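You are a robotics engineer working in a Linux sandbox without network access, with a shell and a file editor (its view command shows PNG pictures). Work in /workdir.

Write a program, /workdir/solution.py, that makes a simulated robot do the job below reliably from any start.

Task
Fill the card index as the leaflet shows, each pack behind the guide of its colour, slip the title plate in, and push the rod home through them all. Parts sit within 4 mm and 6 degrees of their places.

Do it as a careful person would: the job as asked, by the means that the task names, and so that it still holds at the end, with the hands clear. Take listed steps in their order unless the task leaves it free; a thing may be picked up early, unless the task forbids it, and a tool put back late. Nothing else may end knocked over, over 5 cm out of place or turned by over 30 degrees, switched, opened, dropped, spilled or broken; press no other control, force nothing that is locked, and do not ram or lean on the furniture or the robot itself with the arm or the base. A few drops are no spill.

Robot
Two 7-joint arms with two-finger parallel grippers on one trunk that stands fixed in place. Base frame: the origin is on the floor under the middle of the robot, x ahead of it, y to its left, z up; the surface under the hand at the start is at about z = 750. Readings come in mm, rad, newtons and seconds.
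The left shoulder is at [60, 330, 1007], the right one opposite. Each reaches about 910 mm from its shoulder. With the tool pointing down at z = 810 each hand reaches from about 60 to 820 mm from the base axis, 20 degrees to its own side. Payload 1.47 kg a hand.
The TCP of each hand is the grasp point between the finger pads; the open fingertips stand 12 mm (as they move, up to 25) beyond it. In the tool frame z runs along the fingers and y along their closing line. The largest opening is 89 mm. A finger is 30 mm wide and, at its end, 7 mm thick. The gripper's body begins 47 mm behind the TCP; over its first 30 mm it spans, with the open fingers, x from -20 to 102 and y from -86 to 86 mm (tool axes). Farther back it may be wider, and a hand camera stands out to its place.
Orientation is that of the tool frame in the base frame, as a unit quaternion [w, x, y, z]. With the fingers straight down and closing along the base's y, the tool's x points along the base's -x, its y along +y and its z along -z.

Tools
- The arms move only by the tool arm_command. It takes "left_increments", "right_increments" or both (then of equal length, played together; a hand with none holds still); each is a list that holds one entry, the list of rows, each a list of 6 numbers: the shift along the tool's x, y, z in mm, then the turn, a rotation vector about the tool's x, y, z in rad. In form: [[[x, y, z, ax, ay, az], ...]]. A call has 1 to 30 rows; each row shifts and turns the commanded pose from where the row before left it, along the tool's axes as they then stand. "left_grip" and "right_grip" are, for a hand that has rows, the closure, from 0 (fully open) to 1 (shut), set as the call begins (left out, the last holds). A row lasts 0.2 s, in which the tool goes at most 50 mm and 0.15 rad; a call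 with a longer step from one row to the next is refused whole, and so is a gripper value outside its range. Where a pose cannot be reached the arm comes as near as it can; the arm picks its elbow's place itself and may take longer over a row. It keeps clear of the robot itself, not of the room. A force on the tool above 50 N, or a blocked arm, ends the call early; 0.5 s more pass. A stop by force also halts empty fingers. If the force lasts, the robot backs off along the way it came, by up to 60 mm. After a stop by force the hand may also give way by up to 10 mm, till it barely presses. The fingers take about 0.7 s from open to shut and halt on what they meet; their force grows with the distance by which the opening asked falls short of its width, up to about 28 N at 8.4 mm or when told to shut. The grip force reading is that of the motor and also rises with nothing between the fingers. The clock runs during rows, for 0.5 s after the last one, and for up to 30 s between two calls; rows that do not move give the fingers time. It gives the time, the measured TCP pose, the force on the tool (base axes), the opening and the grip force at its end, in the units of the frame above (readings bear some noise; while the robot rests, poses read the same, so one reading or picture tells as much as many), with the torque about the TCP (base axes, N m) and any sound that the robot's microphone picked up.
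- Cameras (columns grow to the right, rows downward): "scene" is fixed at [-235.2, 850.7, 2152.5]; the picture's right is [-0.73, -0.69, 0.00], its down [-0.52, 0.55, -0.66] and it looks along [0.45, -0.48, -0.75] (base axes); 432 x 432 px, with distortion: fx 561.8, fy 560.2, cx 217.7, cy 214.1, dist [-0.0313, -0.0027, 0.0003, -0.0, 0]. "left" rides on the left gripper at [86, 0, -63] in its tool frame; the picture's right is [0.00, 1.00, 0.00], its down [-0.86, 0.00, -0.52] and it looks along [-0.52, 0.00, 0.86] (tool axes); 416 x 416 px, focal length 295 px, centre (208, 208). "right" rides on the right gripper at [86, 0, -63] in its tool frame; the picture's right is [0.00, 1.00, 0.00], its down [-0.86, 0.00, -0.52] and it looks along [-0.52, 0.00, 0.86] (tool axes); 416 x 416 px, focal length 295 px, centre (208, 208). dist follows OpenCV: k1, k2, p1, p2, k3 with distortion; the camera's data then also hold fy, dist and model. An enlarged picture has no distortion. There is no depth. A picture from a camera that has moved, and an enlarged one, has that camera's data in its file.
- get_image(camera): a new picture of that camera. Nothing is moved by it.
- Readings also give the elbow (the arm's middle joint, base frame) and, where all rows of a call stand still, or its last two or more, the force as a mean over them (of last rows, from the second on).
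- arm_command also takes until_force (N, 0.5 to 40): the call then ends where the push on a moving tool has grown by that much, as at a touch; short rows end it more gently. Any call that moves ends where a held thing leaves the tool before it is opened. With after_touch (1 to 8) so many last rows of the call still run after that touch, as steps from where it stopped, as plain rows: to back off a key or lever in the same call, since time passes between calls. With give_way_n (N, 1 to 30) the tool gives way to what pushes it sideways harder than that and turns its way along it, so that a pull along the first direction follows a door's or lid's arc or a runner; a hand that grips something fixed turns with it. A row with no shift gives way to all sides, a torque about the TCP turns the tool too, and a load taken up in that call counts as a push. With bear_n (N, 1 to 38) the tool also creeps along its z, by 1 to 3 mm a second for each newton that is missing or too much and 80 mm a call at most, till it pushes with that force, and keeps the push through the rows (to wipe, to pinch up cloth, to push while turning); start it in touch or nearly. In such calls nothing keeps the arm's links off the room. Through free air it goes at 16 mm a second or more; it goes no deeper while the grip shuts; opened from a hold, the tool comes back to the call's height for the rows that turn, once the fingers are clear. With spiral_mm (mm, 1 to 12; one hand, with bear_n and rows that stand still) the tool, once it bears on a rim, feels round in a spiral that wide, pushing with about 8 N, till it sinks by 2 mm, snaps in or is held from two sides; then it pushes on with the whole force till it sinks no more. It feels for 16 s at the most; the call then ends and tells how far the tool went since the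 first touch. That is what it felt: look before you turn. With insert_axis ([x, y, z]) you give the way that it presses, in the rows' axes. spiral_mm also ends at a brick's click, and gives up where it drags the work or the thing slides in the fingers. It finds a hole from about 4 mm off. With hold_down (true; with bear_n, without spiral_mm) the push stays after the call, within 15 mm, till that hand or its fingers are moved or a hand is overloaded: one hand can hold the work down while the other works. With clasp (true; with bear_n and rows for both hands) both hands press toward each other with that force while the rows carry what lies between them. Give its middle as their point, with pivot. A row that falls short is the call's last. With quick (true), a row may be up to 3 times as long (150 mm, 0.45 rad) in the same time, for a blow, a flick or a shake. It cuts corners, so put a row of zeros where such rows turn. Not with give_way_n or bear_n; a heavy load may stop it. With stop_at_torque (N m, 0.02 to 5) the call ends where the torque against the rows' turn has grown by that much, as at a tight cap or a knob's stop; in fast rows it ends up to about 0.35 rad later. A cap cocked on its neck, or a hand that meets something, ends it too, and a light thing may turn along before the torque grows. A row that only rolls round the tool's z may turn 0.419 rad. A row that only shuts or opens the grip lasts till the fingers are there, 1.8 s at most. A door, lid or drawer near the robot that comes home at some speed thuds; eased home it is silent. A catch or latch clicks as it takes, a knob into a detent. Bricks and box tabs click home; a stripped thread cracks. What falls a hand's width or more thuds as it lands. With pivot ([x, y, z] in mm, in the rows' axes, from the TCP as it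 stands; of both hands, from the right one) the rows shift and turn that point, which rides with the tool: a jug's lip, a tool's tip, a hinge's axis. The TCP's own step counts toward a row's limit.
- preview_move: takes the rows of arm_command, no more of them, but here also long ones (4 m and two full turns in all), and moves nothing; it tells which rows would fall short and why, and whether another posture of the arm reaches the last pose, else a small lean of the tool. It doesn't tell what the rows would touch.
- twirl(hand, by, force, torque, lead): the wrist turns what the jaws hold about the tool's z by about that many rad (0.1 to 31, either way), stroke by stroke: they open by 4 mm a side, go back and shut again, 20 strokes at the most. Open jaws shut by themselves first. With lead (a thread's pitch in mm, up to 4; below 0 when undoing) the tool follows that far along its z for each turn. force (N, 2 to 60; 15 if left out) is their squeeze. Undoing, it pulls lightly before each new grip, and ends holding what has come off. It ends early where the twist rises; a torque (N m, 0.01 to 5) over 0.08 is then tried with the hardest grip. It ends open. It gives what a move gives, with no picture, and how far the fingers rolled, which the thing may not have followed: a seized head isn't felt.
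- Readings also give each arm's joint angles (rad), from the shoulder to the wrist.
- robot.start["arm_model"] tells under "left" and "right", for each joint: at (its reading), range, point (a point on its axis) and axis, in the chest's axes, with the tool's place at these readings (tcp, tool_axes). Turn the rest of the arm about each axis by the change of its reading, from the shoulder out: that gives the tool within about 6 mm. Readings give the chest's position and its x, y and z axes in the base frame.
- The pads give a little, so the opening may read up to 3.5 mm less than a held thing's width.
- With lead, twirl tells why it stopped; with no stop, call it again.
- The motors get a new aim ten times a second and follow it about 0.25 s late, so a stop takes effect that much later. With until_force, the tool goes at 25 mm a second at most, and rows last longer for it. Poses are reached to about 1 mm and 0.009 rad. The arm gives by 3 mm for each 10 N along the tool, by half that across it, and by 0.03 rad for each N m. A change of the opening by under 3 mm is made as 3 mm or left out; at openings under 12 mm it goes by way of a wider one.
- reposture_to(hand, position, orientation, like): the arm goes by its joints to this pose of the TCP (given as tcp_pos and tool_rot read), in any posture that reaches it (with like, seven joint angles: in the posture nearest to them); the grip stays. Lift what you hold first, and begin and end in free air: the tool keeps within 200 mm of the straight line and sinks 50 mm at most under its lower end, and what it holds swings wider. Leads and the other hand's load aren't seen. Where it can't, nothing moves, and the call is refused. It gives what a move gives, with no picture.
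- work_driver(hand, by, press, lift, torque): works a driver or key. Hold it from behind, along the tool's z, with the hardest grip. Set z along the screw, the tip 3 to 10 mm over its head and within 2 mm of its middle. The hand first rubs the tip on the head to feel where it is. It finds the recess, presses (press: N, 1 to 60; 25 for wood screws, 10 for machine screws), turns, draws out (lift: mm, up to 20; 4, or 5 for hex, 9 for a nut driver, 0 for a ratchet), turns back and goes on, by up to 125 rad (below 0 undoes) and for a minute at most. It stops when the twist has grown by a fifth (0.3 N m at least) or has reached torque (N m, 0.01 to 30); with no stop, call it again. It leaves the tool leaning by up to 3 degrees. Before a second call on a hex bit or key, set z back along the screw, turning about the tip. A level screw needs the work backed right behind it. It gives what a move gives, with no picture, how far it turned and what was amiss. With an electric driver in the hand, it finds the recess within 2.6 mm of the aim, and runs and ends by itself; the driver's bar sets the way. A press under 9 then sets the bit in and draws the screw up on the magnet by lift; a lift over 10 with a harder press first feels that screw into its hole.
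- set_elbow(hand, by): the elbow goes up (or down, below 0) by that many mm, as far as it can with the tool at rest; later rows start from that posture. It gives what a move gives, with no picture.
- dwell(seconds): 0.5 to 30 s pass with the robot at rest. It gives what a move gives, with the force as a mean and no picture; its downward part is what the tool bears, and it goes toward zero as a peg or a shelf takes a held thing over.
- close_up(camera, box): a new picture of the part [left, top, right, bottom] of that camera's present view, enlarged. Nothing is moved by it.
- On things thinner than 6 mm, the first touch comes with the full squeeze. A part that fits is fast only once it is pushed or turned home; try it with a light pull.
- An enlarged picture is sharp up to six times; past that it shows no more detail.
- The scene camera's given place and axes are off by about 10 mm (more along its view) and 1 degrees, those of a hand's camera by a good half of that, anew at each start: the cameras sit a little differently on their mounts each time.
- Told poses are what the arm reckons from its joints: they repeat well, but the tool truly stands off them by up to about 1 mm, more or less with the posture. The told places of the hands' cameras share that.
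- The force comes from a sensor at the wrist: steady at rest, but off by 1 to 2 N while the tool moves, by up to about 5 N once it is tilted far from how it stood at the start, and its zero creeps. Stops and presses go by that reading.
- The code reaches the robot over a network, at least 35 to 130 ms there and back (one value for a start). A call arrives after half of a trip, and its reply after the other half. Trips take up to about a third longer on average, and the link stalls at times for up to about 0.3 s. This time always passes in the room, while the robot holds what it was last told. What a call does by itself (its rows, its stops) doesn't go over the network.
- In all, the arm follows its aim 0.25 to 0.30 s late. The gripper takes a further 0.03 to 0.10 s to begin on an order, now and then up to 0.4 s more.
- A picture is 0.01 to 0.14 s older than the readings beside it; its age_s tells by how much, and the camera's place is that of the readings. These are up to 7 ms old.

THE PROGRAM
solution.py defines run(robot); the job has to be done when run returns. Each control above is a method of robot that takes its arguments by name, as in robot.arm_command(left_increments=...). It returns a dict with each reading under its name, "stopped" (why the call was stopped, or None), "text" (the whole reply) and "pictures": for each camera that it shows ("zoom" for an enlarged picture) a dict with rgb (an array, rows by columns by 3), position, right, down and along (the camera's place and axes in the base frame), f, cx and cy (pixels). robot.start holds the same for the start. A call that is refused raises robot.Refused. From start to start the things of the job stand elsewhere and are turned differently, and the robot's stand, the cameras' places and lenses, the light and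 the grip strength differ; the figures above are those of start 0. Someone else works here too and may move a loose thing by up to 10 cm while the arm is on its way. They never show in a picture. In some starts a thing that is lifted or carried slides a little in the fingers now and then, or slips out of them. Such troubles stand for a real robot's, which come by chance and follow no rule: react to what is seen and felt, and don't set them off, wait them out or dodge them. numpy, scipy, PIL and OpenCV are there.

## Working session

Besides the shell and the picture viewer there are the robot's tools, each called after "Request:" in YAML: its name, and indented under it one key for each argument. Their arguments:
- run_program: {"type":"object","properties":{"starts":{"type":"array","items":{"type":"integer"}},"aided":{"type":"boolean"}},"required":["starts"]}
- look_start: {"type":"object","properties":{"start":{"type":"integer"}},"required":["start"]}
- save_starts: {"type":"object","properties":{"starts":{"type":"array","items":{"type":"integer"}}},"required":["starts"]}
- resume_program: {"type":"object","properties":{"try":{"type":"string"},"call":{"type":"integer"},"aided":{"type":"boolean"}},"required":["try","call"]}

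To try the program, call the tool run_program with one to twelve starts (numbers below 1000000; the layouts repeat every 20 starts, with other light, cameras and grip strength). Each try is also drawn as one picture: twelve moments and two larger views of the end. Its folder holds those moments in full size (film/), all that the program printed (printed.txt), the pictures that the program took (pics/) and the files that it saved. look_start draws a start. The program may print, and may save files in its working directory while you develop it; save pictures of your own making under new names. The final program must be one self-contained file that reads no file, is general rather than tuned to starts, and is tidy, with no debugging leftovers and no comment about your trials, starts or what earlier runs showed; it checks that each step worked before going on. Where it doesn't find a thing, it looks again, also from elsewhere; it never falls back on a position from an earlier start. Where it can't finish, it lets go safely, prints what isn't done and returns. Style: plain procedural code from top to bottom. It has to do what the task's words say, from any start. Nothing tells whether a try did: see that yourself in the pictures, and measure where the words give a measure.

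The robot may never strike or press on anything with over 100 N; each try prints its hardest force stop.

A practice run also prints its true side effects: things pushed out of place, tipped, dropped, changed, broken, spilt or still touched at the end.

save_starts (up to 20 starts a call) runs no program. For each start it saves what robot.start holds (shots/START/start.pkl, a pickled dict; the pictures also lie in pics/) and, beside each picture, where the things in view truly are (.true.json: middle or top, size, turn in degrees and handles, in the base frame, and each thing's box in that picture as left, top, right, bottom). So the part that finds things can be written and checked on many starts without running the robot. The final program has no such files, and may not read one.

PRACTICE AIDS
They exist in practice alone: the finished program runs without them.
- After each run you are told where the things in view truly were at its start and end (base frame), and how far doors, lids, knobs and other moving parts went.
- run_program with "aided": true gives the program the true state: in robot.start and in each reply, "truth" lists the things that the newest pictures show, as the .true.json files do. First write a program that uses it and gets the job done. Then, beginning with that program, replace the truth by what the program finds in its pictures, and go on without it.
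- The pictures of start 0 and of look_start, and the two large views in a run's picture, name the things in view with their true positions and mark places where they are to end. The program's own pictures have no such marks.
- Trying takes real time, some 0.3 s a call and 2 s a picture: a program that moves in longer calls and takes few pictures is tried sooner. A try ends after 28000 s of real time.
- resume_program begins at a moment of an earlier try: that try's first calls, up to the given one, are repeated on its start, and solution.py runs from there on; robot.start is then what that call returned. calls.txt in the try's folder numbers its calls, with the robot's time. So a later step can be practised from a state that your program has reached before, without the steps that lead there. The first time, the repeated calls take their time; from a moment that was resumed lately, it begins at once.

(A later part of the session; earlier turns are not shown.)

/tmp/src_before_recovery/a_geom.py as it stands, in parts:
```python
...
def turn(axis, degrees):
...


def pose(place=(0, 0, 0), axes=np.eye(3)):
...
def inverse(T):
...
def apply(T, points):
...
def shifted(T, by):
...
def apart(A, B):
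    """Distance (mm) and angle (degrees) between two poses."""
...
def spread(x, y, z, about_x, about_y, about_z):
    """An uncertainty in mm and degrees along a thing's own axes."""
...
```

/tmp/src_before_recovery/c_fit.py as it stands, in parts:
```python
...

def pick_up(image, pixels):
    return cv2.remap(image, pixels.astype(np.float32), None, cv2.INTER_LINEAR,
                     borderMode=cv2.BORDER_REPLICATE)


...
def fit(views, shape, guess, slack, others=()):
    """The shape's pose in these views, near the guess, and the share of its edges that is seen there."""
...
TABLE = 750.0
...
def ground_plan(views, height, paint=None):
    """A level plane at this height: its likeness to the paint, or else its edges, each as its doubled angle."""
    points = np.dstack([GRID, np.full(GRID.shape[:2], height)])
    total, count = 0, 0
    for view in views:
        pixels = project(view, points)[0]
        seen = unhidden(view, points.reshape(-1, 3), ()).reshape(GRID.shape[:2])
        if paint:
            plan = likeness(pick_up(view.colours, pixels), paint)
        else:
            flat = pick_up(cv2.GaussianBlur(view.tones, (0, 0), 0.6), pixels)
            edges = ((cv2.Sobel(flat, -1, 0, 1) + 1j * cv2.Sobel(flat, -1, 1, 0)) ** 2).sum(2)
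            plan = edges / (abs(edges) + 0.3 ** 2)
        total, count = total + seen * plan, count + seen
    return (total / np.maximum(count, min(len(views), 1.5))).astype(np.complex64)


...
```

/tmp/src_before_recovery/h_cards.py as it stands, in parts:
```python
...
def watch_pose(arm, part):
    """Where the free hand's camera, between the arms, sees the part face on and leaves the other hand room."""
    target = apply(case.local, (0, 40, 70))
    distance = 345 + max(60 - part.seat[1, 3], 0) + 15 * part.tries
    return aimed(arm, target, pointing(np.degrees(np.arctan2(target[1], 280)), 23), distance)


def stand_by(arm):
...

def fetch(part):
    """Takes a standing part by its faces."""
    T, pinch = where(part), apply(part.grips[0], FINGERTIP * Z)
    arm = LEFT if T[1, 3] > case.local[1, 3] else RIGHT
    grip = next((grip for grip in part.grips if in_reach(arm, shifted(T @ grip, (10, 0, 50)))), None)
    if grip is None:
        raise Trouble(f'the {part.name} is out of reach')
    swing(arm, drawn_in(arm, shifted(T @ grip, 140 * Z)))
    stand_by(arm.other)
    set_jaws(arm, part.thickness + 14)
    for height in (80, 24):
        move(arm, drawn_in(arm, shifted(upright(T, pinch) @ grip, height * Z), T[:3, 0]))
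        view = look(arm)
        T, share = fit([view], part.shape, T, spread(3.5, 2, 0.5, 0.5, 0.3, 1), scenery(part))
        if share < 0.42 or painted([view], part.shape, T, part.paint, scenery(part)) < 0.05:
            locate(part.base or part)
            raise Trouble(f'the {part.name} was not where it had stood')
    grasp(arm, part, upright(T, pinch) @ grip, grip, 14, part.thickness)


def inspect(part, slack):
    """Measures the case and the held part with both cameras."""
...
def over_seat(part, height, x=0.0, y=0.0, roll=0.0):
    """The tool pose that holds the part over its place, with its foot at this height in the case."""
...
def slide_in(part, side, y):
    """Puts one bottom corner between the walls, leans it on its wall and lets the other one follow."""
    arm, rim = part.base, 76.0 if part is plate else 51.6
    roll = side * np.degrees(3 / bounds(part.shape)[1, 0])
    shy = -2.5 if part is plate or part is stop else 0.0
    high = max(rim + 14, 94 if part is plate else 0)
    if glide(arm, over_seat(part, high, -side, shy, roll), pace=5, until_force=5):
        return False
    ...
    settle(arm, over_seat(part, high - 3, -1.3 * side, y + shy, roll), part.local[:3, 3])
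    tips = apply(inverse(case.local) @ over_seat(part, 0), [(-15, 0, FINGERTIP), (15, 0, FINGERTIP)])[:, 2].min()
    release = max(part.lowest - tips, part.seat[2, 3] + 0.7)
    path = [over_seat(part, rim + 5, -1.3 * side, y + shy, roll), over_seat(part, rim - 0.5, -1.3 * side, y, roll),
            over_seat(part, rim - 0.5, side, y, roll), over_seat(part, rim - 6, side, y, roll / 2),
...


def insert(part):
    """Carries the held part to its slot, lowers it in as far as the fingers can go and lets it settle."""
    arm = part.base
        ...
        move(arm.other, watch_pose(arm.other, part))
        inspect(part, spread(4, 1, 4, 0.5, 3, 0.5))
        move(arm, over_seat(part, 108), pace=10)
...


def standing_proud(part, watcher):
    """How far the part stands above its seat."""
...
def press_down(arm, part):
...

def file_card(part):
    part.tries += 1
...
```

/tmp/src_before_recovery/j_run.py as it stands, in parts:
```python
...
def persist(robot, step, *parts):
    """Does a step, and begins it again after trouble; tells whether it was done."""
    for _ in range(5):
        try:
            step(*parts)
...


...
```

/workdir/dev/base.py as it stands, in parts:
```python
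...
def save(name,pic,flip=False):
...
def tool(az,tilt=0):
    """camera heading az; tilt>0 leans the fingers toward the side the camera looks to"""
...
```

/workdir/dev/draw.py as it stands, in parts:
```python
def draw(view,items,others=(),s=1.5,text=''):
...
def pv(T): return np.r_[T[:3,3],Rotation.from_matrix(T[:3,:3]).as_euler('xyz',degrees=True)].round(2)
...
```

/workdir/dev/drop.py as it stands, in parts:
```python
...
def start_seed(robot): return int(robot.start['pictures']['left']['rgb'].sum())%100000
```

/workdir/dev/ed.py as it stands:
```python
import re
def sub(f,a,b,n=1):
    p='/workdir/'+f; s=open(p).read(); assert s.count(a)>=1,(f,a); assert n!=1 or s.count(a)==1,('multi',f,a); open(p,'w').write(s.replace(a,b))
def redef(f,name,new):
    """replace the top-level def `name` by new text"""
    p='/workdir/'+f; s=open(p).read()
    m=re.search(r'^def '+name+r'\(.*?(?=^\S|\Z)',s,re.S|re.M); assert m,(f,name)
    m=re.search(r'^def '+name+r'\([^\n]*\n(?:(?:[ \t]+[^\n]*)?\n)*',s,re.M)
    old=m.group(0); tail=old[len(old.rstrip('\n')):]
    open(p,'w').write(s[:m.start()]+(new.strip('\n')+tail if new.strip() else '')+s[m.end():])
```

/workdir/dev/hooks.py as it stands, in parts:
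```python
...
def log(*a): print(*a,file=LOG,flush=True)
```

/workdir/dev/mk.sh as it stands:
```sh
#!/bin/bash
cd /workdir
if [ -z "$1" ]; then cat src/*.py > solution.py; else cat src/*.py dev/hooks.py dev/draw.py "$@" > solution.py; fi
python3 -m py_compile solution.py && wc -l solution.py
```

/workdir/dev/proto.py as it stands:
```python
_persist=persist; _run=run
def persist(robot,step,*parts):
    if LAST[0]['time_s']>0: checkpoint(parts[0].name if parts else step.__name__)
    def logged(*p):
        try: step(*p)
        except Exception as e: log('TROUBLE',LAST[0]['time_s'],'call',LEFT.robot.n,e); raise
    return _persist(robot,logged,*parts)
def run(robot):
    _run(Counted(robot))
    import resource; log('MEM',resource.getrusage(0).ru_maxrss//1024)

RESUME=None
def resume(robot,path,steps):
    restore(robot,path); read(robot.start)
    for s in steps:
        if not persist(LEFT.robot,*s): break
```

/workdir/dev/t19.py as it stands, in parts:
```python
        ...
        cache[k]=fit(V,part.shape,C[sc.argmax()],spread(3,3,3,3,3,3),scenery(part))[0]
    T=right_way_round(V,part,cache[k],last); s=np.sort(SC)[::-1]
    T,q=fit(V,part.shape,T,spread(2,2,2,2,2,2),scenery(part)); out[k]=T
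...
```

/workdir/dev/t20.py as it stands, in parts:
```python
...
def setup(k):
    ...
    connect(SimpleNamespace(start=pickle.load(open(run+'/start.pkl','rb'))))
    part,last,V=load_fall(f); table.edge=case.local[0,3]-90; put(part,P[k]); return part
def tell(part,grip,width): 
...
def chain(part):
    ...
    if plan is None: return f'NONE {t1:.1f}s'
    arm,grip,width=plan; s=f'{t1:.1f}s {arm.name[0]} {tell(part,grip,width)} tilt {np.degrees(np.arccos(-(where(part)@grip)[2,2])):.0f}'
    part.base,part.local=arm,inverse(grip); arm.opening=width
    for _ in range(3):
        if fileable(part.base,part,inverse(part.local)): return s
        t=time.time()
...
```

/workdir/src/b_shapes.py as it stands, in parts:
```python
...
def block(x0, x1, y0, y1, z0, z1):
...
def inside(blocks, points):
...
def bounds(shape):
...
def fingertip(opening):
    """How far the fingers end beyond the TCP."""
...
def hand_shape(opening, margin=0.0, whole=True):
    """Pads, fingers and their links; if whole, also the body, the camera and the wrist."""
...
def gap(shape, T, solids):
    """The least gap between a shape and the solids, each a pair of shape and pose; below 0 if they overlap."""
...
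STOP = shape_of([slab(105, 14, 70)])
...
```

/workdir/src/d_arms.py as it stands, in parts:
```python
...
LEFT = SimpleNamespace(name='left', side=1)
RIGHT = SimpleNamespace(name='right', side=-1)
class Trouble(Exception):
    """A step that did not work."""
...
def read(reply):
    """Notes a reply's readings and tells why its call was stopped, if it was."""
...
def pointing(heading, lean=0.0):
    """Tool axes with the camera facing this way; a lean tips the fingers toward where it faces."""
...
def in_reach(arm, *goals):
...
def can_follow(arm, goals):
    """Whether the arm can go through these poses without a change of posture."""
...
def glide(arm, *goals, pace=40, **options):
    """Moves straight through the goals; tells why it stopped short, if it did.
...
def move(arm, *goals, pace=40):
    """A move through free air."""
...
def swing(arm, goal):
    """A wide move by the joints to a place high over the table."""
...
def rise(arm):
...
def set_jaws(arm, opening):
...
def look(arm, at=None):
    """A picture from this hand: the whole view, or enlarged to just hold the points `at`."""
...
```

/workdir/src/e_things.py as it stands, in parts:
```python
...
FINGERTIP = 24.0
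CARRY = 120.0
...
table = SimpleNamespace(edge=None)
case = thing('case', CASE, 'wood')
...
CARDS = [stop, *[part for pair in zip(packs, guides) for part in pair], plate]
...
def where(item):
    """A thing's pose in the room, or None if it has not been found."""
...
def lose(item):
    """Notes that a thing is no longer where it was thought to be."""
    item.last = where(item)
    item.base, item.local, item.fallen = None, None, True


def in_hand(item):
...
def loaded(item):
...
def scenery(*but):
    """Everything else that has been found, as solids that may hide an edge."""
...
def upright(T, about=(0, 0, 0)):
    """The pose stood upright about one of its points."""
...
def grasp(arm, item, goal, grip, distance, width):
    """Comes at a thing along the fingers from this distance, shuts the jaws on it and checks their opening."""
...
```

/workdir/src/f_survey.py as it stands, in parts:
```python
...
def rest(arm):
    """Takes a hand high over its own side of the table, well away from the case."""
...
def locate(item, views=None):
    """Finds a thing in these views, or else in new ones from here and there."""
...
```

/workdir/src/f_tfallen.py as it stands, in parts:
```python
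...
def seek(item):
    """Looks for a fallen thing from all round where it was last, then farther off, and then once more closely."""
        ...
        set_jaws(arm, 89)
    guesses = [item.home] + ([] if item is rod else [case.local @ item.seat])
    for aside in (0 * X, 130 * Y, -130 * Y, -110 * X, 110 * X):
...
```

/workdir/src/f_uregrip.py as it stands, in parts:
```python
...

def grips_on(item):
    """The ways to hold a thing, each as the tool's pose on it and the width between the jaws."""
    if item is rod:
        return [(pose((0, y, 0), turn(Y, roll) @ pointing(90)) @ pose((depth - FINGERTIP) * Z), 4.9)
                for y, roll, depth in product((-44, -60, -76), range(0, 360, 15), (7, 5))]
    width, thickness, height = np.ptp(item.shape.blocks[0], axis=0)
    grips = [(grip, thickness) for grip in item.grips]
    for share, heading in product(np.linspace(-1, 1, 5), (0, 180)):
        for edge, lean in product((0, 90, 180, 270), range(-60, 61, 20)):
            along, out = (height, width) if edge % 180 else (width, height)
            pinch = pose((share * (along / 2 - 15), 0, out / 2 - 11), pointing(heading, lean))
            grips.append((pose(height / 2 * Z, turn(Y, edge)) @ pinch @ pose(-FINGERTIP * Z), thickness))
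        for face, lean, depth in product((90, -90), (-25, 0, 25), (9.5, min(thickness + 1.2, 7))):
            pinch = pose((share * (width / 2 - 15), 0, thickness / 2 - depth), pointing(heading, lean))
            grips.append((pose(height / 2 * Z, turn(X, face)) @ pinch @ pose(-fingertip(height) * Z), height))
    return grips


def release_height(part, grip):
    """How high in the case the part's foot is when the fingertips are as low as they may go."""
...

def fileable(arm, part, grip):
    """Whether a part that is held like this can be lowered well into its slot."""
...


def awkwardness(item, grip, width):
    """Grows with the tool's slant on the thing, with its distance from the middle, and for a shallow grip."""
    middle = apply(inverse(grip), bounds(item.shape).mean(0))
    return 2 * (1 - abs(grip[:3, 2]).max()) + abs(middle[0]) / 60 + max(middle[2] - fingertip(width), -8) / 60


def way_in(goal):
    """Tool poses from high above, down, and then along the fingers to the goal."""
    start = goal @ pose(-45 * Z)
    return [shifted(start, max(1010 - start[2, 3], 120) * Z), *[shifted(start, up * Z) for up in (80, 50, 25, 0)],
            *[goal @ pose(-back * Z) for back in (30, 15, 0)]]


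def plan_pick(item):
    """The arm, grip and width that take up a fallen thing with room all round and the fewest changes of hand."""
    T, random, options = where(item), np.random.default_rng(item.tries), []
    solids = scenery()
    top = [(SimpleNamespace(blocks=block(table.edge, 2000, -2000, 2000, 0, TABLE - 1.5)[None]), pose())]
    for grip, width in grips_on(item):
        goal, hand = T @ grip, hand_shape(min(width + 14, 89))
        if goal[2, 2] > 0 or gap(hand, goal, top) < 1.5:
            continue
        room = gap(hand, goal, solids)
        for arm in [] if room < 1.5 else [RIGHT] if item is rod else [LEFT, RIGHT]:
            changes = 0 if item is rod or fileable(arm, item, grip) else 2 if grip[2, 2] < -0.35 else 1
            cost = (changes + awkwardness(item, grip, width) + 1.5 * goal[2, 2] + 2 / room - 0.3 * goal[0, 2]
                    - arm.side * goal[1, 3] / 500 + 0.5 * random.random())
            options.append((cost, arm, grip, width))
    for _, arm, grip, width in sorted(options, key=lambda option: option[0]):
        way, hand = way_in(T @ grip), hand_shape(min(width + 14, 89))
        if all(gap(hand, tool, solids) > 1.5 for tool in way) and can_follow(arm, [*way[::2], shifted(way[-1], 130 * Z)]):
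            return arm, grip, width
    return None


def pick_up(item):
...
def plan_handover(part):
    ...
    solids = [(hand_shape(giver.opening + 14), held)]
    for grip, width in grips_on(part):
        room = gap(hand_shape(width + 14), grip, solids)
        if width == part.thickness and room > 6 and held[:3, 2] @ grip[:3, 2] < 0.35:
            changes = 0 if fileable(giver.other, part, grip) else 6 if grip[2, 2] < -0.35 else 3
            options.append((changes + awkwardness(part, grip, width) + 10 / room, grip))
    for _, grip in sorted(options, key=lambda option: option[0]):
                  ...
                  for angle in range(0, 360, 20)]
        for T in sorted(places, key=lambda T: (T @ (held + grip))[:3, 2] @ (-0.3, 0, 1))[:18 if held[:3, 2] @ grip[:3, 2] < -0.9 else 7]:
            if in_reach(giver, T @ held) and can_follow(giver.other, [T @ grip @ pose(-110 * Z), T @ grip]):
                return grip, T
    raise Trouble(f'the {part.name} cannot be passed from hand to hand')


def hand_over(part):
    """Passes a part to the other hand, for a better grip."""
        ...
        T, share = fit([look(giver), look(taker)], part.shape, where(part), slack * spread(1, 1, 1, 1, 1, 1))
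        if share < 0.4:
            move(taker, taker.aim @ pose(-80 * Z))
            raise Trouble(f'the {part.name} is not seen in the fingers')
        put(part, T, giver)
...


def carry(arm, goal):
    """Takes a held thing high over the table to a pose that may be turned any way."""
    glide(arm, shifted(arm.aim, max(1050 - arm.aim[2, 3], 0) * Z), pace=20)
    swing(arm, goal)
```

```bash
cd /workdir && python3 - <<'E'
exec(open('dev/ed.py').read())
F='src/f_uregrip.py'
redef(F,'grips_on','''
def grips_on(item):
    """The ways to hold a thing, each as the tool's pose on it and the width between the jaws."""
    if item is rod:
        return [(pose((0, y, 0), turn(Y, roll) @ pointing(90)) @ pose((depth - FINGERTIP) * Z), 4.9)
                for y, roll, depth in product((-44, -60, -76), range(0, 360, 15), (7, 5))]
    width, thickness, height = np.ptp(item.shape.blocks[0], axis=0)
    grips = [(grip, thickness) for grip in item.grips]
    for share, heading in product(np.linspace(-1, 1, 5), (0, 180)):
        for edge, lean, depth in product((0, 90, 180, 270), range(-60, 61, 20), (11, 6)):
            along, out = (height, width) if edge % 180 else (width, height)
            pinch = pose((share * (along / 2 - 15), 0, out / 2 - depth), pointing(heading, lean))
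            grips.append((pose(height / 2 * Z, turn(Y, edge)) @ pinch @ pose(-FINGERTIP * Z), thickness))
        for face, lean, depth in product((90, -90), (-25, 0, 25), (9.5, min(thickness + 1.2, 7))):
            pinch = pose((share * (width / 2 - 15), 0, thickness / 2 - depth), pointing(heading, lean))
            grips.append((pose(height / 2 * Z, turn(X, face)) @ pinch @ pose(-fingertip(height) * Z), height))
    return grips
''')
redef(F,'awkwardness','''
def awkwardness(item, grip, width):
    """Grows as a grip gets slanted, off-centre or shallow."""
    off_centre = abs(apply(inverse(grip), bounds(item.shape).mean(0))[0])
    depth = fingertip(width) - apply(inverse(grip), item.shape.blocks.reshape(-1, 3))[:, 2].min()
    return 2 * (1 - abs(grip[:3, 2]).max()) + off_centre / 60 + 8 / min(depth, 11)
''')
sub(F,"    depth = fingertip(width) - apply(inverse(grip), item.shape.blocks.reshape(-1, 3))[:, 2].min()\n    return 2 * (1 - abs(grip[:3, 2]).max()) + off_centre / 60 + 8 / min(depth, 11)",
 "    shallow = not inside(item.shape.blocks, apply(grip, [(fingertip(width) - 6.5) * Z]))[0] and width < 20\n    return 2 * (1 - abs(grip[:3, 2]).max()) + off_centre / 60 + shallow")
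redef(F,'way_in','''
def aloft(arm, tool):
    """The tool, turned as it is, high up and drawn in toward the robot."""
    return pose((*(tool[:2, 3] + (400, 100 * arm.side)) / 2, 1050), tool[:3, :3])


def way_in(goal):
    """Tool poses down to a place before the goal, and on along the fingers."""
    start = goal @ pose(-45 * Z)
    return [shifted(start, up * Z) for up in (110, 60, 30, 0)] + [goal @ pose(-back * Z) for back in (30, 15, 0)]
''')
redef(F,'plan_pick','''
def plan_pick(item):
    """The arm, grip, width and opening that take up a fallen thing with the fewest changes of hand, or None."""
    T, solids, random, options = where(item), scenery(), np.random.default_rng(item.tries), []
    top = [(SimpleNamespace(blocks=block(table.edge, 2000, -2000, 2000, 0, TABLE)[None]), pose())]
    for (grip, width), spare in product(grips_on(item), (14, 7)):
        goal, opening = T @ grip, min(width + spare, 89)
        if goal[2, 2] > 0 or gap(hand_shape(opening), goal, top) < 0:
            continue
        room = gap(hand_shape(opening), goal, solids)
        for arm in [] if room < 1 else [RIGHT] if item is rod else [LEFT, RIGHT]:
            changes = 0 if item is rod or fileable(item, grip) else 2 if grip[2, 2] < -0.35 else 1
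            stance = 1.5 * goal[2, 2] - 0.3 * goal[0, 2] - arm.side * goal[1, 3] / 500
            cost = changes + awkwardness(item, grip, width) + stance + 3 / room + 0.2 * item.tries * random.random()
            options.append((cost, arm, grip, width, opening))
    for _, arm, grip, width, opening in sorted(options, key=lambda option: option[0]):
        way = way_in(T @ grip)
        if (all(gap(hand_shape(opening), tool, solids) > 1 for tool in way)
                and can_follow(arm, [aloft(arm, way[0]), *way[::3], shifted(way[-1], 130 * Z)])):
            return arm, grip, width, opening
    return None
''')
redef(F,'fileable','''
def fileable(part, grip, arm=None):
    """Whether a part that is held like this can be lowered well into its slot; given an arm, also by that arm."""
    height = release_height(part, grip)
    if grip[2, 2] > -0.7 or height > part.rim - 15:
        return False
    low = upright(case.local) @ pose((0, part.seat[1, 3], height)) @ grip
    clear = gap(hand_shape(part.thickness + 9), low, [(loaded(case), upright(case.local))]) > 1
    return clear and (arm is None or in_reach(arm, low, shifted(low, (CARRY - height) * Z)))
''')
sub(F,"fileable(giver.other, part, grip)","fileable(part, grip, giver.other)")
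redef(F,'pick_up','''
def drag_clear(item):
    """Draws a lying thing toward open table, with the shut fingers on its face."""
    T, others, options = where(item), scenery(item), []
    touch = apply(T, item.shape.blocks[0].mean(0)) + FINGERTIP * Z
    for arm, angle, heading in product((LEFT, RIGHT), range(0, 360, 30), (90, 180, 270)):
        way = [length * turn(Z, angle) @ X for length in (0, 10, 25, 45, 70)]
        tools = [pose(touch + step, pointing(heading)) for step in way]
        rooms = [gap(item.shape, shifted(T, step), others) for step in way]
        if (tools[-1][0, 3] > table.edge + 50 and all(gap(hand_shape(0), tool, others) > 2 for tool in tools)
                and in_reach(arm, shifted(tools[0], 130 * Z), tools[-1])):
            options.append((5 * min(rooms) + min(rooms[-1], 30) + arm.side * touch[1] / 100, arm, tools))
    if not options or abs(T[2, 1]) < 0.6:
        raise Trouble(f'there is no room to take the {item.name}')
    _, arm, tools = max(options, key=lambda option: option[0])
    rest(arm.other)
    swing(arm, aloft(arm, tools[0]))
    set_jaws(arm, 0)
    move(arm, shifted(tools[0], 130 * Z), shifted(tools[0], 35 * Z), pace=20)
    lose(item)
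    glide(arm, shifted(tools[0], -5 * Z), pace=3, until_force=2)
    glide(arm, shifted(arm.aim, (tools[-1] - tools[0])[:3, 3]), pace=3, bear_n=4)
    rise(arm)


def pick_up(item):
    """Takes a fallen thing up as it lies."""
    plan = plan_pick(item)
    if plan is None:
        drag_clear(item)
        raise Trouble(f'the {item.name} had to be drawn clear')
    arm, grip, width, opening = plan
    way = way_in(where(item) @ grip)
    rest(arm.other)
    swing(arm, aloft(arm, way[0]))
    set_jaws(arm, opening)
    move(arm, way[0], way[3], pace=20)
    T, share = fit([look(arm)], item.shape, where(item), spread(1, 1, 1, 0.5, 0.5, 0.5), scenery(item))
    lose(item)
    if share < 0.35:
        raise Trouble(f'the {item.name} has shifted')
    grasp(arm, item, T @ grip, grip, 16, width)
    out = Z - T[:3, 1] * T[2, 1] * (item is not rod and abs(T[2, 1]) < 0.5)
    move(arm, shifted(arm.aim, 60 * out), shifted(arm.aim, 60 * out + 70 * Z), pace=8)
''')
redef(F,'carry','''
def carry(arm, goal):
    """Takes a held thing high over the table to a pose that may be turned any way."""
    if glide(arm, aloft(arm, arm.aim), pace=20) and arm.opening < 1:
        raise Trouble(f'the {arm.name} hand lost what it held')
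    swing(arm, goal)
''')
sub(F,'''        for T in sorted(places, key=lambda T: (T @ (held + grip))[:3, 2] @ (-0.3, 0, 1))[:18 if held[:3, 2] @ grip[:3, 2] < -0.9 else 7]:
            if in_reach(giver, T @ held) and can_follow(giver.other, [T @ grip @ pose(-110 * Z), T @ grip]):
''','''        for T in sorted(places, key=lambda T: (T @ (held + grip))[:3, 2] @ (-0.3, 0, 1)):
            if (max((T @ held)[2, 2], (T @ grip)[2, 2]) < 0.1 and in_reach(giver, T @ held)
                    and can_follow(giver.other, [T @ grip @ pose(-110 * Z), T @ grip])):
''')
C='src/h_cards.py'
sub(C,'''            locate(part.base or part)
            raise Trouble(f'the {part.name} was not where it had stood')''','''            look_again(part)''')
sub(C,'''def fetch(part):''','''def look_again(item):
    """For a thing that is not where it stood: finds its stand anew, and if that has not moved, gives it up as fallen."""
    before = where(item)
    if item.base is not None:
        locate(item.base)
    if apart(before, where(item))[0] < 6:
        lose(item)
    raise Trouble(f'the {item.name} was not where it had been')


def fetch(part):''')
sub(C,"    arm, rim = part.base, 76.0 if part is plate else 51.6\n","    arm, rim = part.base, part.rim\n")
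sub(C,'''    tips = apply(inverse(case.local) @ over_seat(part, 0), [(-15, 0, FINGERTIP), (15, 0, FINGERTIP)])[:, 2].min()
    release = max(part.lowest - tips, part.seat[2, 3] + 0.7)
''','''    release = release_height(part, inverse(part.local))
''')
sub(C,"inspect(part, spread(4, 1, 4, 0.5, 3, 0.5))","inspect(part, spread(4, 1, 4, 0.5, 3, 0.5) * (1 + part.fallen))")
sub(C,'''    if share < 0.4:
        raise Trouble(f'the {part.name} is not seen in its slot')''','''    if share < 0.4:
        lose(part)
        raise Trouble(f'the {part.name} is not seen in its slot')''')
redef(C,'file_card','''
def regain(part):
    """Takes up a fallen part and passes it on till it is held fit for filing."""
    if not in_hand(part):
        pick_up(part)
    for _ in range(3):
        if fileable(part, inverse(part.local), part.base):
            return carry(part.base, aloft(part.base, over_seat(part, CARRY)))
        hand_over(part)
    raise Trouble(f'no good grip is found on the {part.name}')


def seated(part):
    offsets = apply(inverse(case.local @ part.seat) @ where(part), bounds(part.shape)) - bounds(part.shape)
    turned = np.minimum(abs(offsets), abs(offsets[:, :] + bounds(part.shape) * (2, 2, 0)) if part.thickness > 5 else 99)
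    return (turned < (3, 3.5, 3)).all()


def file_card(part):
    """Brings one part from wherever it is to its seat in the case."""
    if in_hand(part) and part.base.opening < 1:
        lose(part)
    if where(part) is None:
        seek(part)
        if seated(part):
            part.base, part.local = case, part.seat
            return
    if part.base is not case:
        if part.fallen:
            regain(part)
        elif not in_hand(part):
            fetch(part)
        insert(part)
    arm = part.arm
    for _ in range(3):
        move(arm, shifted(arm.aim, 30 * Z), pace=15)
        rise(arm)
        if standing_proud(part, arm.other) < 3:
            stand_by(arm.other)
            move(arm, pose((450, 280 * arm.side, 1100), arm.aim[:3, :3]))
            return
        press_down(arm, part)
    lose(part)
    raise Trouble(f'the {part.name} does not sink to its seat')
''')
redef(C,'seated','''
def seated(part):
    offsets = apply(inverse(case.local @ part.seat) @ where(part), bounds(part.shape)) - bounds(part.shape)
    return (abs(offsets) < (3, 3.5, 3)).all()
''')
sub('src/j_run.py','''    for _ in range(5):
        try:''','''    for tries in range(8):
        for part in parts:
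            part.tries = tries
        try:''')
sub(C,"15 * part.tries","15 * (part.tries % 3)")
sub('src/f_tfallen.py',"guesses = [item.home] + (","guesses = [item.last, item.home] + (")
sub('src/e_things.py',"    item.last = where(item)\n","    item.last = where(item)\n    item.home = getattr(item, 'home', item.last)\n")
sub('dev/t20.py',"arm,grip,width=plan;","arm,grip,width,op=plan;")
sub('dev/t20.py',"fileable(part.base,part,inverse(part.local))","fileable(part,inverse(part.local),part.base)")
sub('dev/t20.py',"{arm.name[0]} {tell","{arm.name[0]} +{op-width:.0f} {tell")
E
python3 dev/t19.py >/dev/null 2>&1 || echo t19 needs update; sed -i 's/right_way_round(V,part,cache\[k\],last); s=np.sort(SC)\[::-1\]/right_way_round(V,part,cache[k]); s=np.zeros(1)/; s/part,last,V=load_fall(f)$/part,last,V=load_fall(f); part.last=last/' dev/t19.py; python3 dev/t19.py | awk '{printf "%s:%s  ", $1,$NF}'; echo; python3 dev/t20.py
```

```text
t19 needs update

0 green pack 0.7s l +7 face at [0. 0. 7.] dir [-0.  0.  1.] tilt 0 -> 0.5s face at [ 0.  0. 67.] dir [ 0.  0. -1.] room 62
1 green guide 1.0s r +14 face at [ 0. -0. 66.] dir [ 0.3 -0.  -0.9] tilt 37
2 blue guide 0.9s r +14 face at [-0.  0. 66.] dir [-0.  0. -1.] tilt 1
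3 grey pack 0.7s l +14 face at [0. 0. 7.] dir [-0.  0.  1.] tilt 0 -> 0.5s face at [ 0.  0. 67.] dir [ 0.  0. -1.] room 62
4 back stop 0.8s l +14 face at [-0.  0. 58.] dir [-0.  0. -1.] tilt 0
5 orange pack 0.8s l +14 face at [-0.  0. 62.] dir [-0.  0. -1.] tilt 0
6 green guide NONE 11.8s
7 pink pack 0.4s l +14 EDGE at [ 0.  1. 37.] dir [-0.  1. -0.] tilt 22 -> 0.3s face at [46.  0. 58.] dir [-0.5  0.  -0.9] room 23
8 yellow guide 0.7s l +7 face at [-46.   0.  62.] dir [ 0.9  0.  -0.3] tilt 48 -> 0.3s face at [-0.  0. 66.] dir [-0.  0. -1.] room 26
9 orange guide 0.2s r +12 EDGE at [ 0. -2. 39.] dir [ 0. -1. -0.] tilt 14 -> 0.2s face at [-46.   0.  62.] dir [ 0.5  0.  -0.9] room 23
10 blue pack 0.9s l +14 face at [37.  0. 67.] dir [-0.3  0.  -0.9] tilt 20
11 yellow guide NONE 0.5s
12 grey pack NONE 0.6s
13 orange pack 1.2s l +14 face at [ 0.  0. 62.] dir [ 0.  0. -1.] tilt 0
14 green pack 0.8s l +14 face at [-18.  -0.  67.] dir [ 0.3 -0.  -0.9] tilt 22
15 green guide 0.8s r +14 face at [-0.  0. 71.] dir [-0.  0. -1.] tilt 0
16 back stop 0.2s l +14 EDGE at [ 0.  0. 35.] dir [-0.  1. -0.] tilt 1 -> 0.2s face at [-37.  -0.  58.] dir [ 0.3 -0.  -0.9] room 12
17 orange pack 0.8s l +14 EDGE at [ 0.  1. 37.] dir [ 0.  1. -0.] tilt 21 -> 0.2s face at [46.  0. 58.] dir [-0.5  0.  -0.9] room 23
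18 orange guide NONE 0.2s
19 green pack 0.8s r +14 face at [ 0.  0. 67.] dir [ 0.  0. -1.] tilt 8
20 back stop 0.2s l +14 EDGE at [ 0.  0. 35.] dir [ 0.  1. -0.] tilt 1 -> 0.2s face at [37.  0. 58.] dir [-0.3  0.  -0.9] room 12
21 green guide 0.9s r +14 face at [ 0.  0. 66.] dir [ 0.  0. -1.] tilt 1
22 pink pack 0.9s l +7 face at [ 0.  0. 62.] dir [ 0.  0. -1.] tilt 0
23 yellow pack 0.7s r +14 face at [37.  0. 67.] dir [-0.3  0.  -0.9] tilt 8
24 orange guide 0.7s l +12 EDGE at [-38.   2.  39.] dir [ 0.4  0.9 -0. ] tilt 26 -> 0.3s face at [18.  0. 71.] dir [-0.3  0.  -0.9] room 31
25 green pack NONE 0.2s
26 blue pack 0.2s l +14 EDGE at [ 0.  4. 37.] dir [ 0.  1. -0.] tilt 1 -> 0.3s face at [46.  0. 58.] dir [-0.5  0.  -0.9] room 23
27 yellow pack 0.7s l +14 face at [37.  0. 67.] dir [-0.3  0.  -0.9] tilt 9
28 back stop 0.8s l +14 face at [ 0.  0. 58.] dir [ 0.  0. -1.] tilt 0
29 green guide 0.9s r +14 face at [ 0.  0. 71.] dir [ 0.  0. -1.] tilt 0
30 blue pack 0.8s l +14 face at [-26.   0.  62.] dir [-0.  0. -1.] tilt 0
31 grey pack 0.9s l +14 face at [12.  0. 62.] dir [-0.  0. -1.] tilt 0
32 grey guide 0.7s l +14 face at [-18.  -0.  71.] dir [ 0.6 -0.  -0.8] tilt 13Traceback (most recent call last):
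  File "/workdir/dev/t19.py", line 12, in <module>
    T=right_way_round(V,part,cache[k]); s=np.zeros(1)
  File "/workdir/src/f_tfallen.py", line 89, in right_way_round
    found = measure_edges(views, markings(item), flipped, scenery(item), 2)
  File "/workdir/src/c_fit.py", line 82, in measure_edges
    found.append((gains, *edge_peaks(view, pixels, normals, offsets)))
                          ~~~~~~~~~~^^^^^^^^^^^^^^^^^^^^^^^^^^^^^^^^
  File "/workdir/src/c_fit.py", line 67, in edge_peaks
    profile = sum(pick_up(view.tones, line + k * sideways) for k in (-1.4, 0, 1.4)) / 3
              ~~~^^^^^^^^^^^^^^^^^^^^^^^^^^^^^^^^^^^^^^^^^^^^^^^^^^^^^^^^^^^^^^^^^^
  File "/workdir/src/c_fit.py", line 67, in <genexpr>
    profile = sum(pick_up(view.tones, line + k * sideways) for k in (-1.4, 0, 1.4)) / 3
                  ~~~~~~~^^^^^^^^^^^^^^^^^^^^^^^^^^^^^^^^^
TypeError: pick_up() takes 1 positional argument but 2 were given
```

```bash
cd /workdir && sed -i 's/\bpick_up(view\./sample(view./g; s/^def pick_up(image/def sample(image/; s/pick_up(cv2/sample(cv2/' src/c_fit.py && grep -n "pick_up\|sample(" src/*.py | cut -c1-110; python3 - <<'E'
exec(open('dev/ed.py').read())
F='src/f_uregrip.py'
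redef(F,'awkwardness','')
redef(F,'grips_on','''
def grips_on(item):
    """The ways to hold a thing, each as the tool's pose on it, the width between the jaws, and how awkward it is."""
    if item is rod:
        return [(pose((0, y, 0), turn(Y, roll) @ pointing(90)) @ pose((depth - FINGERTIP) * Z), 4.9, -y / 60 - depth / 4)
                for y, roll, depth in product((-44, -60, -76), range(0, 360, 15), (7, 5))]
    width, thickness, height = np.ptp(item.shape.blocks[0], axis=0)
    grips = [(grip, thickness, 0) for grip in item.grips]
    for share, heading in product(np.linspace(-1, 1, 5), (0, 180)):
        for edge, lean, depth in product((0, 90, 180, 270), range(-60, 61, 20), (11, 6)):
            along, out = (height, width) if edge % 180 else (width, height)
            pinch = pose((share * (along / 2 - 15), 0, out / 2 - depth), pointing(heading, lean))
            grip = pose(height / 2 * Z, turn(Y, edge)) @ pinch @ pose(-FINGERTIP * Z)
            grips.append((grip, thickness, 0.2 + 0.4 * abs(share) + abs(lean) / 100 + (depth < 11)))
        for face, lean, depth in product((90, -90), (-25, 0, 25), (9.5, min(thickness + 1.2, 7))):
            pinch = pose((share * (width / 2 - 15), 0, thickness / 2 - depth), pointing(heading, lean))
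            grip = pose(height / 2 * Z, turn(X, face)) @ pinch @ pose(-fingertip(height) * Z)
            in_the_way = 1 - min(abs(grip[0, 3] - item.grips[0][0, 3]) / 50, 1)
            grips.append((grip, height, 1.2 - depth / 10 + abs(lean) / 60 + 0.5 * in_the_way))
    return grips
''')
sub(F,"for (grip, width), spare in","for (grip, width, awkward), spare in")
sub(F,"awkwardness(item, grip, width)","awkward")
sub(F,"    for grip, width in grips_on(part):","    for grip, width, awkward in grips_on(part):")
sub(F,"awkwardness(part, grip, width)","awkward")
sub(F,"(110, 60, 30, 0)","(80, 50, 25, 0)")
sub(F,"*way[::3], shifted(way[-1], 130 * Z)])","*way[::3], shifted(way[-1], 90 * Z)])")
sub(F,"    move(arm, shifted(arm.aim, 60 * out), shifted(arm.aim, 60 * out + 70 * Z), pace=8)\n","    move(arm, shifted(arm.aim, 50 * out), shifted(arm.aim, 50 * out + 40 * Z), pace=8)\n")
E
python3 dev/t19.py | awk '{printf "%s:%s  ", $1,$NF}'; echo; python3 dev/t20.py
```

```text
src/c_fit.py:29:def sample(image, pixels):
src/c_fit.py:67:    profile = sum(sample(view.tones, line + k * sideways) for k in (-1.4, 0, 1.4)) / 3
src/c_fit.py:152:            samples.append(likeness(sample(view.colours, pixels[None])[0], paint))
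src/c_fit.py:164:            plan = likeness(sample(view.colours, pixels), paint)
src/c_fit.py:166:            flat = sample(cv2.GaussianBlur(view.tones, (0, 0), 0.6), pixels)
src/f_uregrip.py:103:def pick_up(item):
src/h_cards.py:125:        pick_up(part)
0:1.]  1:0.62]  2:]  3:]  4:]  5:]  6:0.77]  7:]  8:0.76]  9:-0.02]  10:]  11:0.34]  12:]  13:1.]  14:0.98]  15:1.]  16:-0.02]  17:0.04]  18:-0.39]  19:0.99]  20:-0.02]  21:]  22:]  23:0.89]  24:0.36]  25:-0.01]  26:0.01]  27:0.87]  28:]  29:1.]  30:1.]  31:1.]  32:0.89]  
0 green pack 0.8s l +7 face at [ 4.  0. 62.] dir [-0.  0. -1.] tilt 0
1 green guide 1.0s r +14 face at [ 1. -0. 66.] dir [ 0.6 -0.  -0.8] tilt 28 -> 0.1s face at [ 0.  0. 12.] dir [-0.  0.  1.] room 45 -> 0.6s face at [22.  0. 82.] dir [-0.  0. -1.] room 71
2 blue guide 0.8s r +14 face at [-8.  0. 82.] dir [-0.  0. -1.] tilt 1
3 grey pack 0.8s l +14 face at [12.  0. 62.] dir [-0.  0. -1.] tilt 0
4 back stop 0.8s l +14 face at [ 0. -0. 58.] dir [ 0.3 -0.  -1. ] tilt 18
5 orange pack 0.8s l +14 face at [-0.  0. 62.] dir [-0.  0. -1.] tilt 0
6 green guide 0.6s l +14 face at [22.  0. 82.] dir [-0.  0. -1.] tilt 40
7 pink pack 0.4s l +14 EDGE at [38.  4. 37.] dir [-0.  1. -0.] tilt 22 -> 0.3s face at [-38.   0.  62.] dir [ 0.  0. -1.] room 28
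8 yellow guide 0.7s l +7 face at [-41.   0.  62.] dir [ 0.9  0.  -0.3] tilt 48 -> 0.2s face at [19.  0. 66.] dir [-0.  0. -1.] room 40
9 orange guide 0.2s r +12 EDGE at [-19.  -8.  39.] dir [-0. -1. -0.] tilt 14 -> 0.3s face at [38.  0. 82.] dir [-0.  0. -1.] room 15
10 blue pack 0.9s l +14 face at [-26.   0.  62.] dir [-0.  0. -1.] tilt 1
11 yellow guide NONE 0.5s
12 grey pack NONE 0.6s
13 orange pack 1.1s l +14 face at [-0.  0. 62.] dir [-0.  0. -1.] tilt 0
14 green pack 0.8s l +14 face at [-38.   0.  62.] dir [-0.  0. -1.] tilt 13
15 green guide 0.8s r +14 face at [22.  0. 82.] dir [-0.  0. -1.] tilt 0
16 back stop 0.2s l +14 EDGE at [38.  2. 35.] dir [-0.  1. -0.] tilt 1 -> 0.2s face at [ 0. -0. 58.] dir [ 0.3 -0.  -1. ] room 12
17 orange pack 0.8s l +14 EDGE at [38. -4. 37.] dir [-0. -1. -0.] tilt 21 -> 0.3s face at [-38.   0.  62.] dir [ 0.  0. -1.] room 28
18 orange guide NONE 0.2s
19 green pack 0.8s r +14 face at [ 4.  0. 62.] dir [-0.  0. -1.] tilt 8
20 back stop 0.2s l +14 EDGE at [38.  2. 35.] dir [-0.  1. -0.] tilt 1 -> 0.2s face at [ 0. -0. 58.] dir [ 0.3 -0.  -1. ] room 12
21 green guide 0.8s r +14 face at [22.  0. 82.] dir [-0.  0. -1.] tilt 1
22 pink pack 0.9s l +7 face at [-12.   0.  62.] dir [-0.  0. -1.] tilt 0
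23 yellow pack 0.7s r +14 face at [37.  0. 62.] dir [-0.6  0.  -0.8] tilt 12
24 orange guide 0.7s l +12 EDGE at [-38.   2.  39.] dir [ 0.4  0.9 -0. ] tilt 26 -> 0.3s face at [38.  0. 82.] dir [-0.  0. -1.] room 48
25 green pack NONE 0.2s
26 blue pack 0.2s l +14 EDGE at [38. -4. 37.] dir [ 0. -1. -0.] tilt 1 -> 0.3s face at [-26.   0.  62.] dir [-0.  0. -1.] room 17
27 yellow pack 0.7s l +14 face at [37.  0. 62.] dir [-0.6  0.  -0.8] tilt 11
28 back stop 0.8s l +14 face at [ 0. -0. 58.] dir [ 0.3 -0.  -1. ] tilt 18
29 green guide 0.8s r +14 face at [22.  0. 82.] dir [-0.  0. -1.] tilt 0
30 blue pack 0.8s l +14 face at [-26.   0.  62.] dir [-0.  0. -1.] tilt 0
31 grey pack 0.8s l +14 face at [12.  0. 62.] dir [-0.  0. -1.] tilt 0
32 grey guide 0.7s l +14 face at [-38.   0.  82.] dir [-0.  0. -1.] tilt 27
```

```bash
cd /workdir && python3 - <<'E'
exec(open('dev/ed.py').read())
F='src/f_uregrip.py'
sub(F,"options.append((cost, arm, grip, width, opening))\n    for _, arm, grip, width, opening in","options.append((cost, changes, arm, grip, width, opening))\n    for _, changes, arm, grip, width, opening in")
sub(F,"        if (all(gap(hand_shape(opening), tool, solids) > 1 for tool in way)\n","        if (all(gap(hand_shape(opening), tool, solids) > 1 for tool in way)\n                and (changes or item is rod or fileable(item, grip, arm))\n")
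E
cat > dev/rec.py <<'E'

# ---- recovery logging
SN=[0]
def snap(tag):
    SN[0]+=1; p=LEFT.robot.close_up(camera='scene',box=[120,130,330,340])['pictures']['zoom']['rgb']; Image.fromarray(p).save(f's{SN[0]:02d}_{tag}.jpg')
def _tell(grip,width): return f"w{width} at {apply(grip,fingertip(width)*Z).round()} dir {grip[:3,2].round(1)} cam {grip[:3,0].round(1)}"
_seek=seek
def seek(item):
    global DRAW
    DRAW=False; t=time.process_time()
    try: _seek(item)
    finally: DRAW=True
    log('REC seek',item.name,pv(where(item)),'in case',pv(inverse(case.local)@where(item)),f'cpu {time.process_time()-t:.0f}')
_spot=spot
def spot(views,item,near,guesses):
    T=_spot(views,item,near,guesses); SN[0]+=1
    Image.fromarray(np.hstack([draw(v,[(item.shape,T)] if T is not None else [],scenery(item),s=1) for v in views])).save(f's{SN[0]:02d}_spot.jpg'); return T
_pp=plan_pick
def plan_pick(item):
    r=_pp(item); log('REC plan',r and (r[0].name,_tell(r[1],r[2]),r[3])); return r
_ph=plan_handover
def plan_handover(part):
    r=_ph(part); log('REC hand',_tell(r[0],part.thickness),pv(r[1])); return r
E
cat > dev/drop2.py <<'E'
_run2=run
def run(robot):
    rnd=np.random.default_rng(start_seed(robot))
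    for k in rnd.choice(14,4,replace=False): DROPS[CARDS[k].name]=rnd.integers(8,24)
    log('DROPS',DROPS); _run2(robot)
E
cat > dev/rsum.sh <<'E'
#!/bin/bash
for r in /workdir/runs/$1_*; do echo "## $(basename $r): $(tail -1 $r/printed.txt | cut -c1-80)"; grep -E '^(DROP |REC|TROUBLE)|SHORT|STOP' $r/log.txt | grep -v 'changed by as much' | grep -v 'TROUBLE.*held thing left' | sed 's/  */ /g; s/\(\.[0-9]\)[0-9]/\1/g' | cut -c1-${2:-150}; done
E
chmod +x dev/rsum.sh; dev/mk.sh dev/trace.py dev/proto.py dev/drop.py dev/rec.py dev/drop2.py
```

```text
1705 solution.py
```

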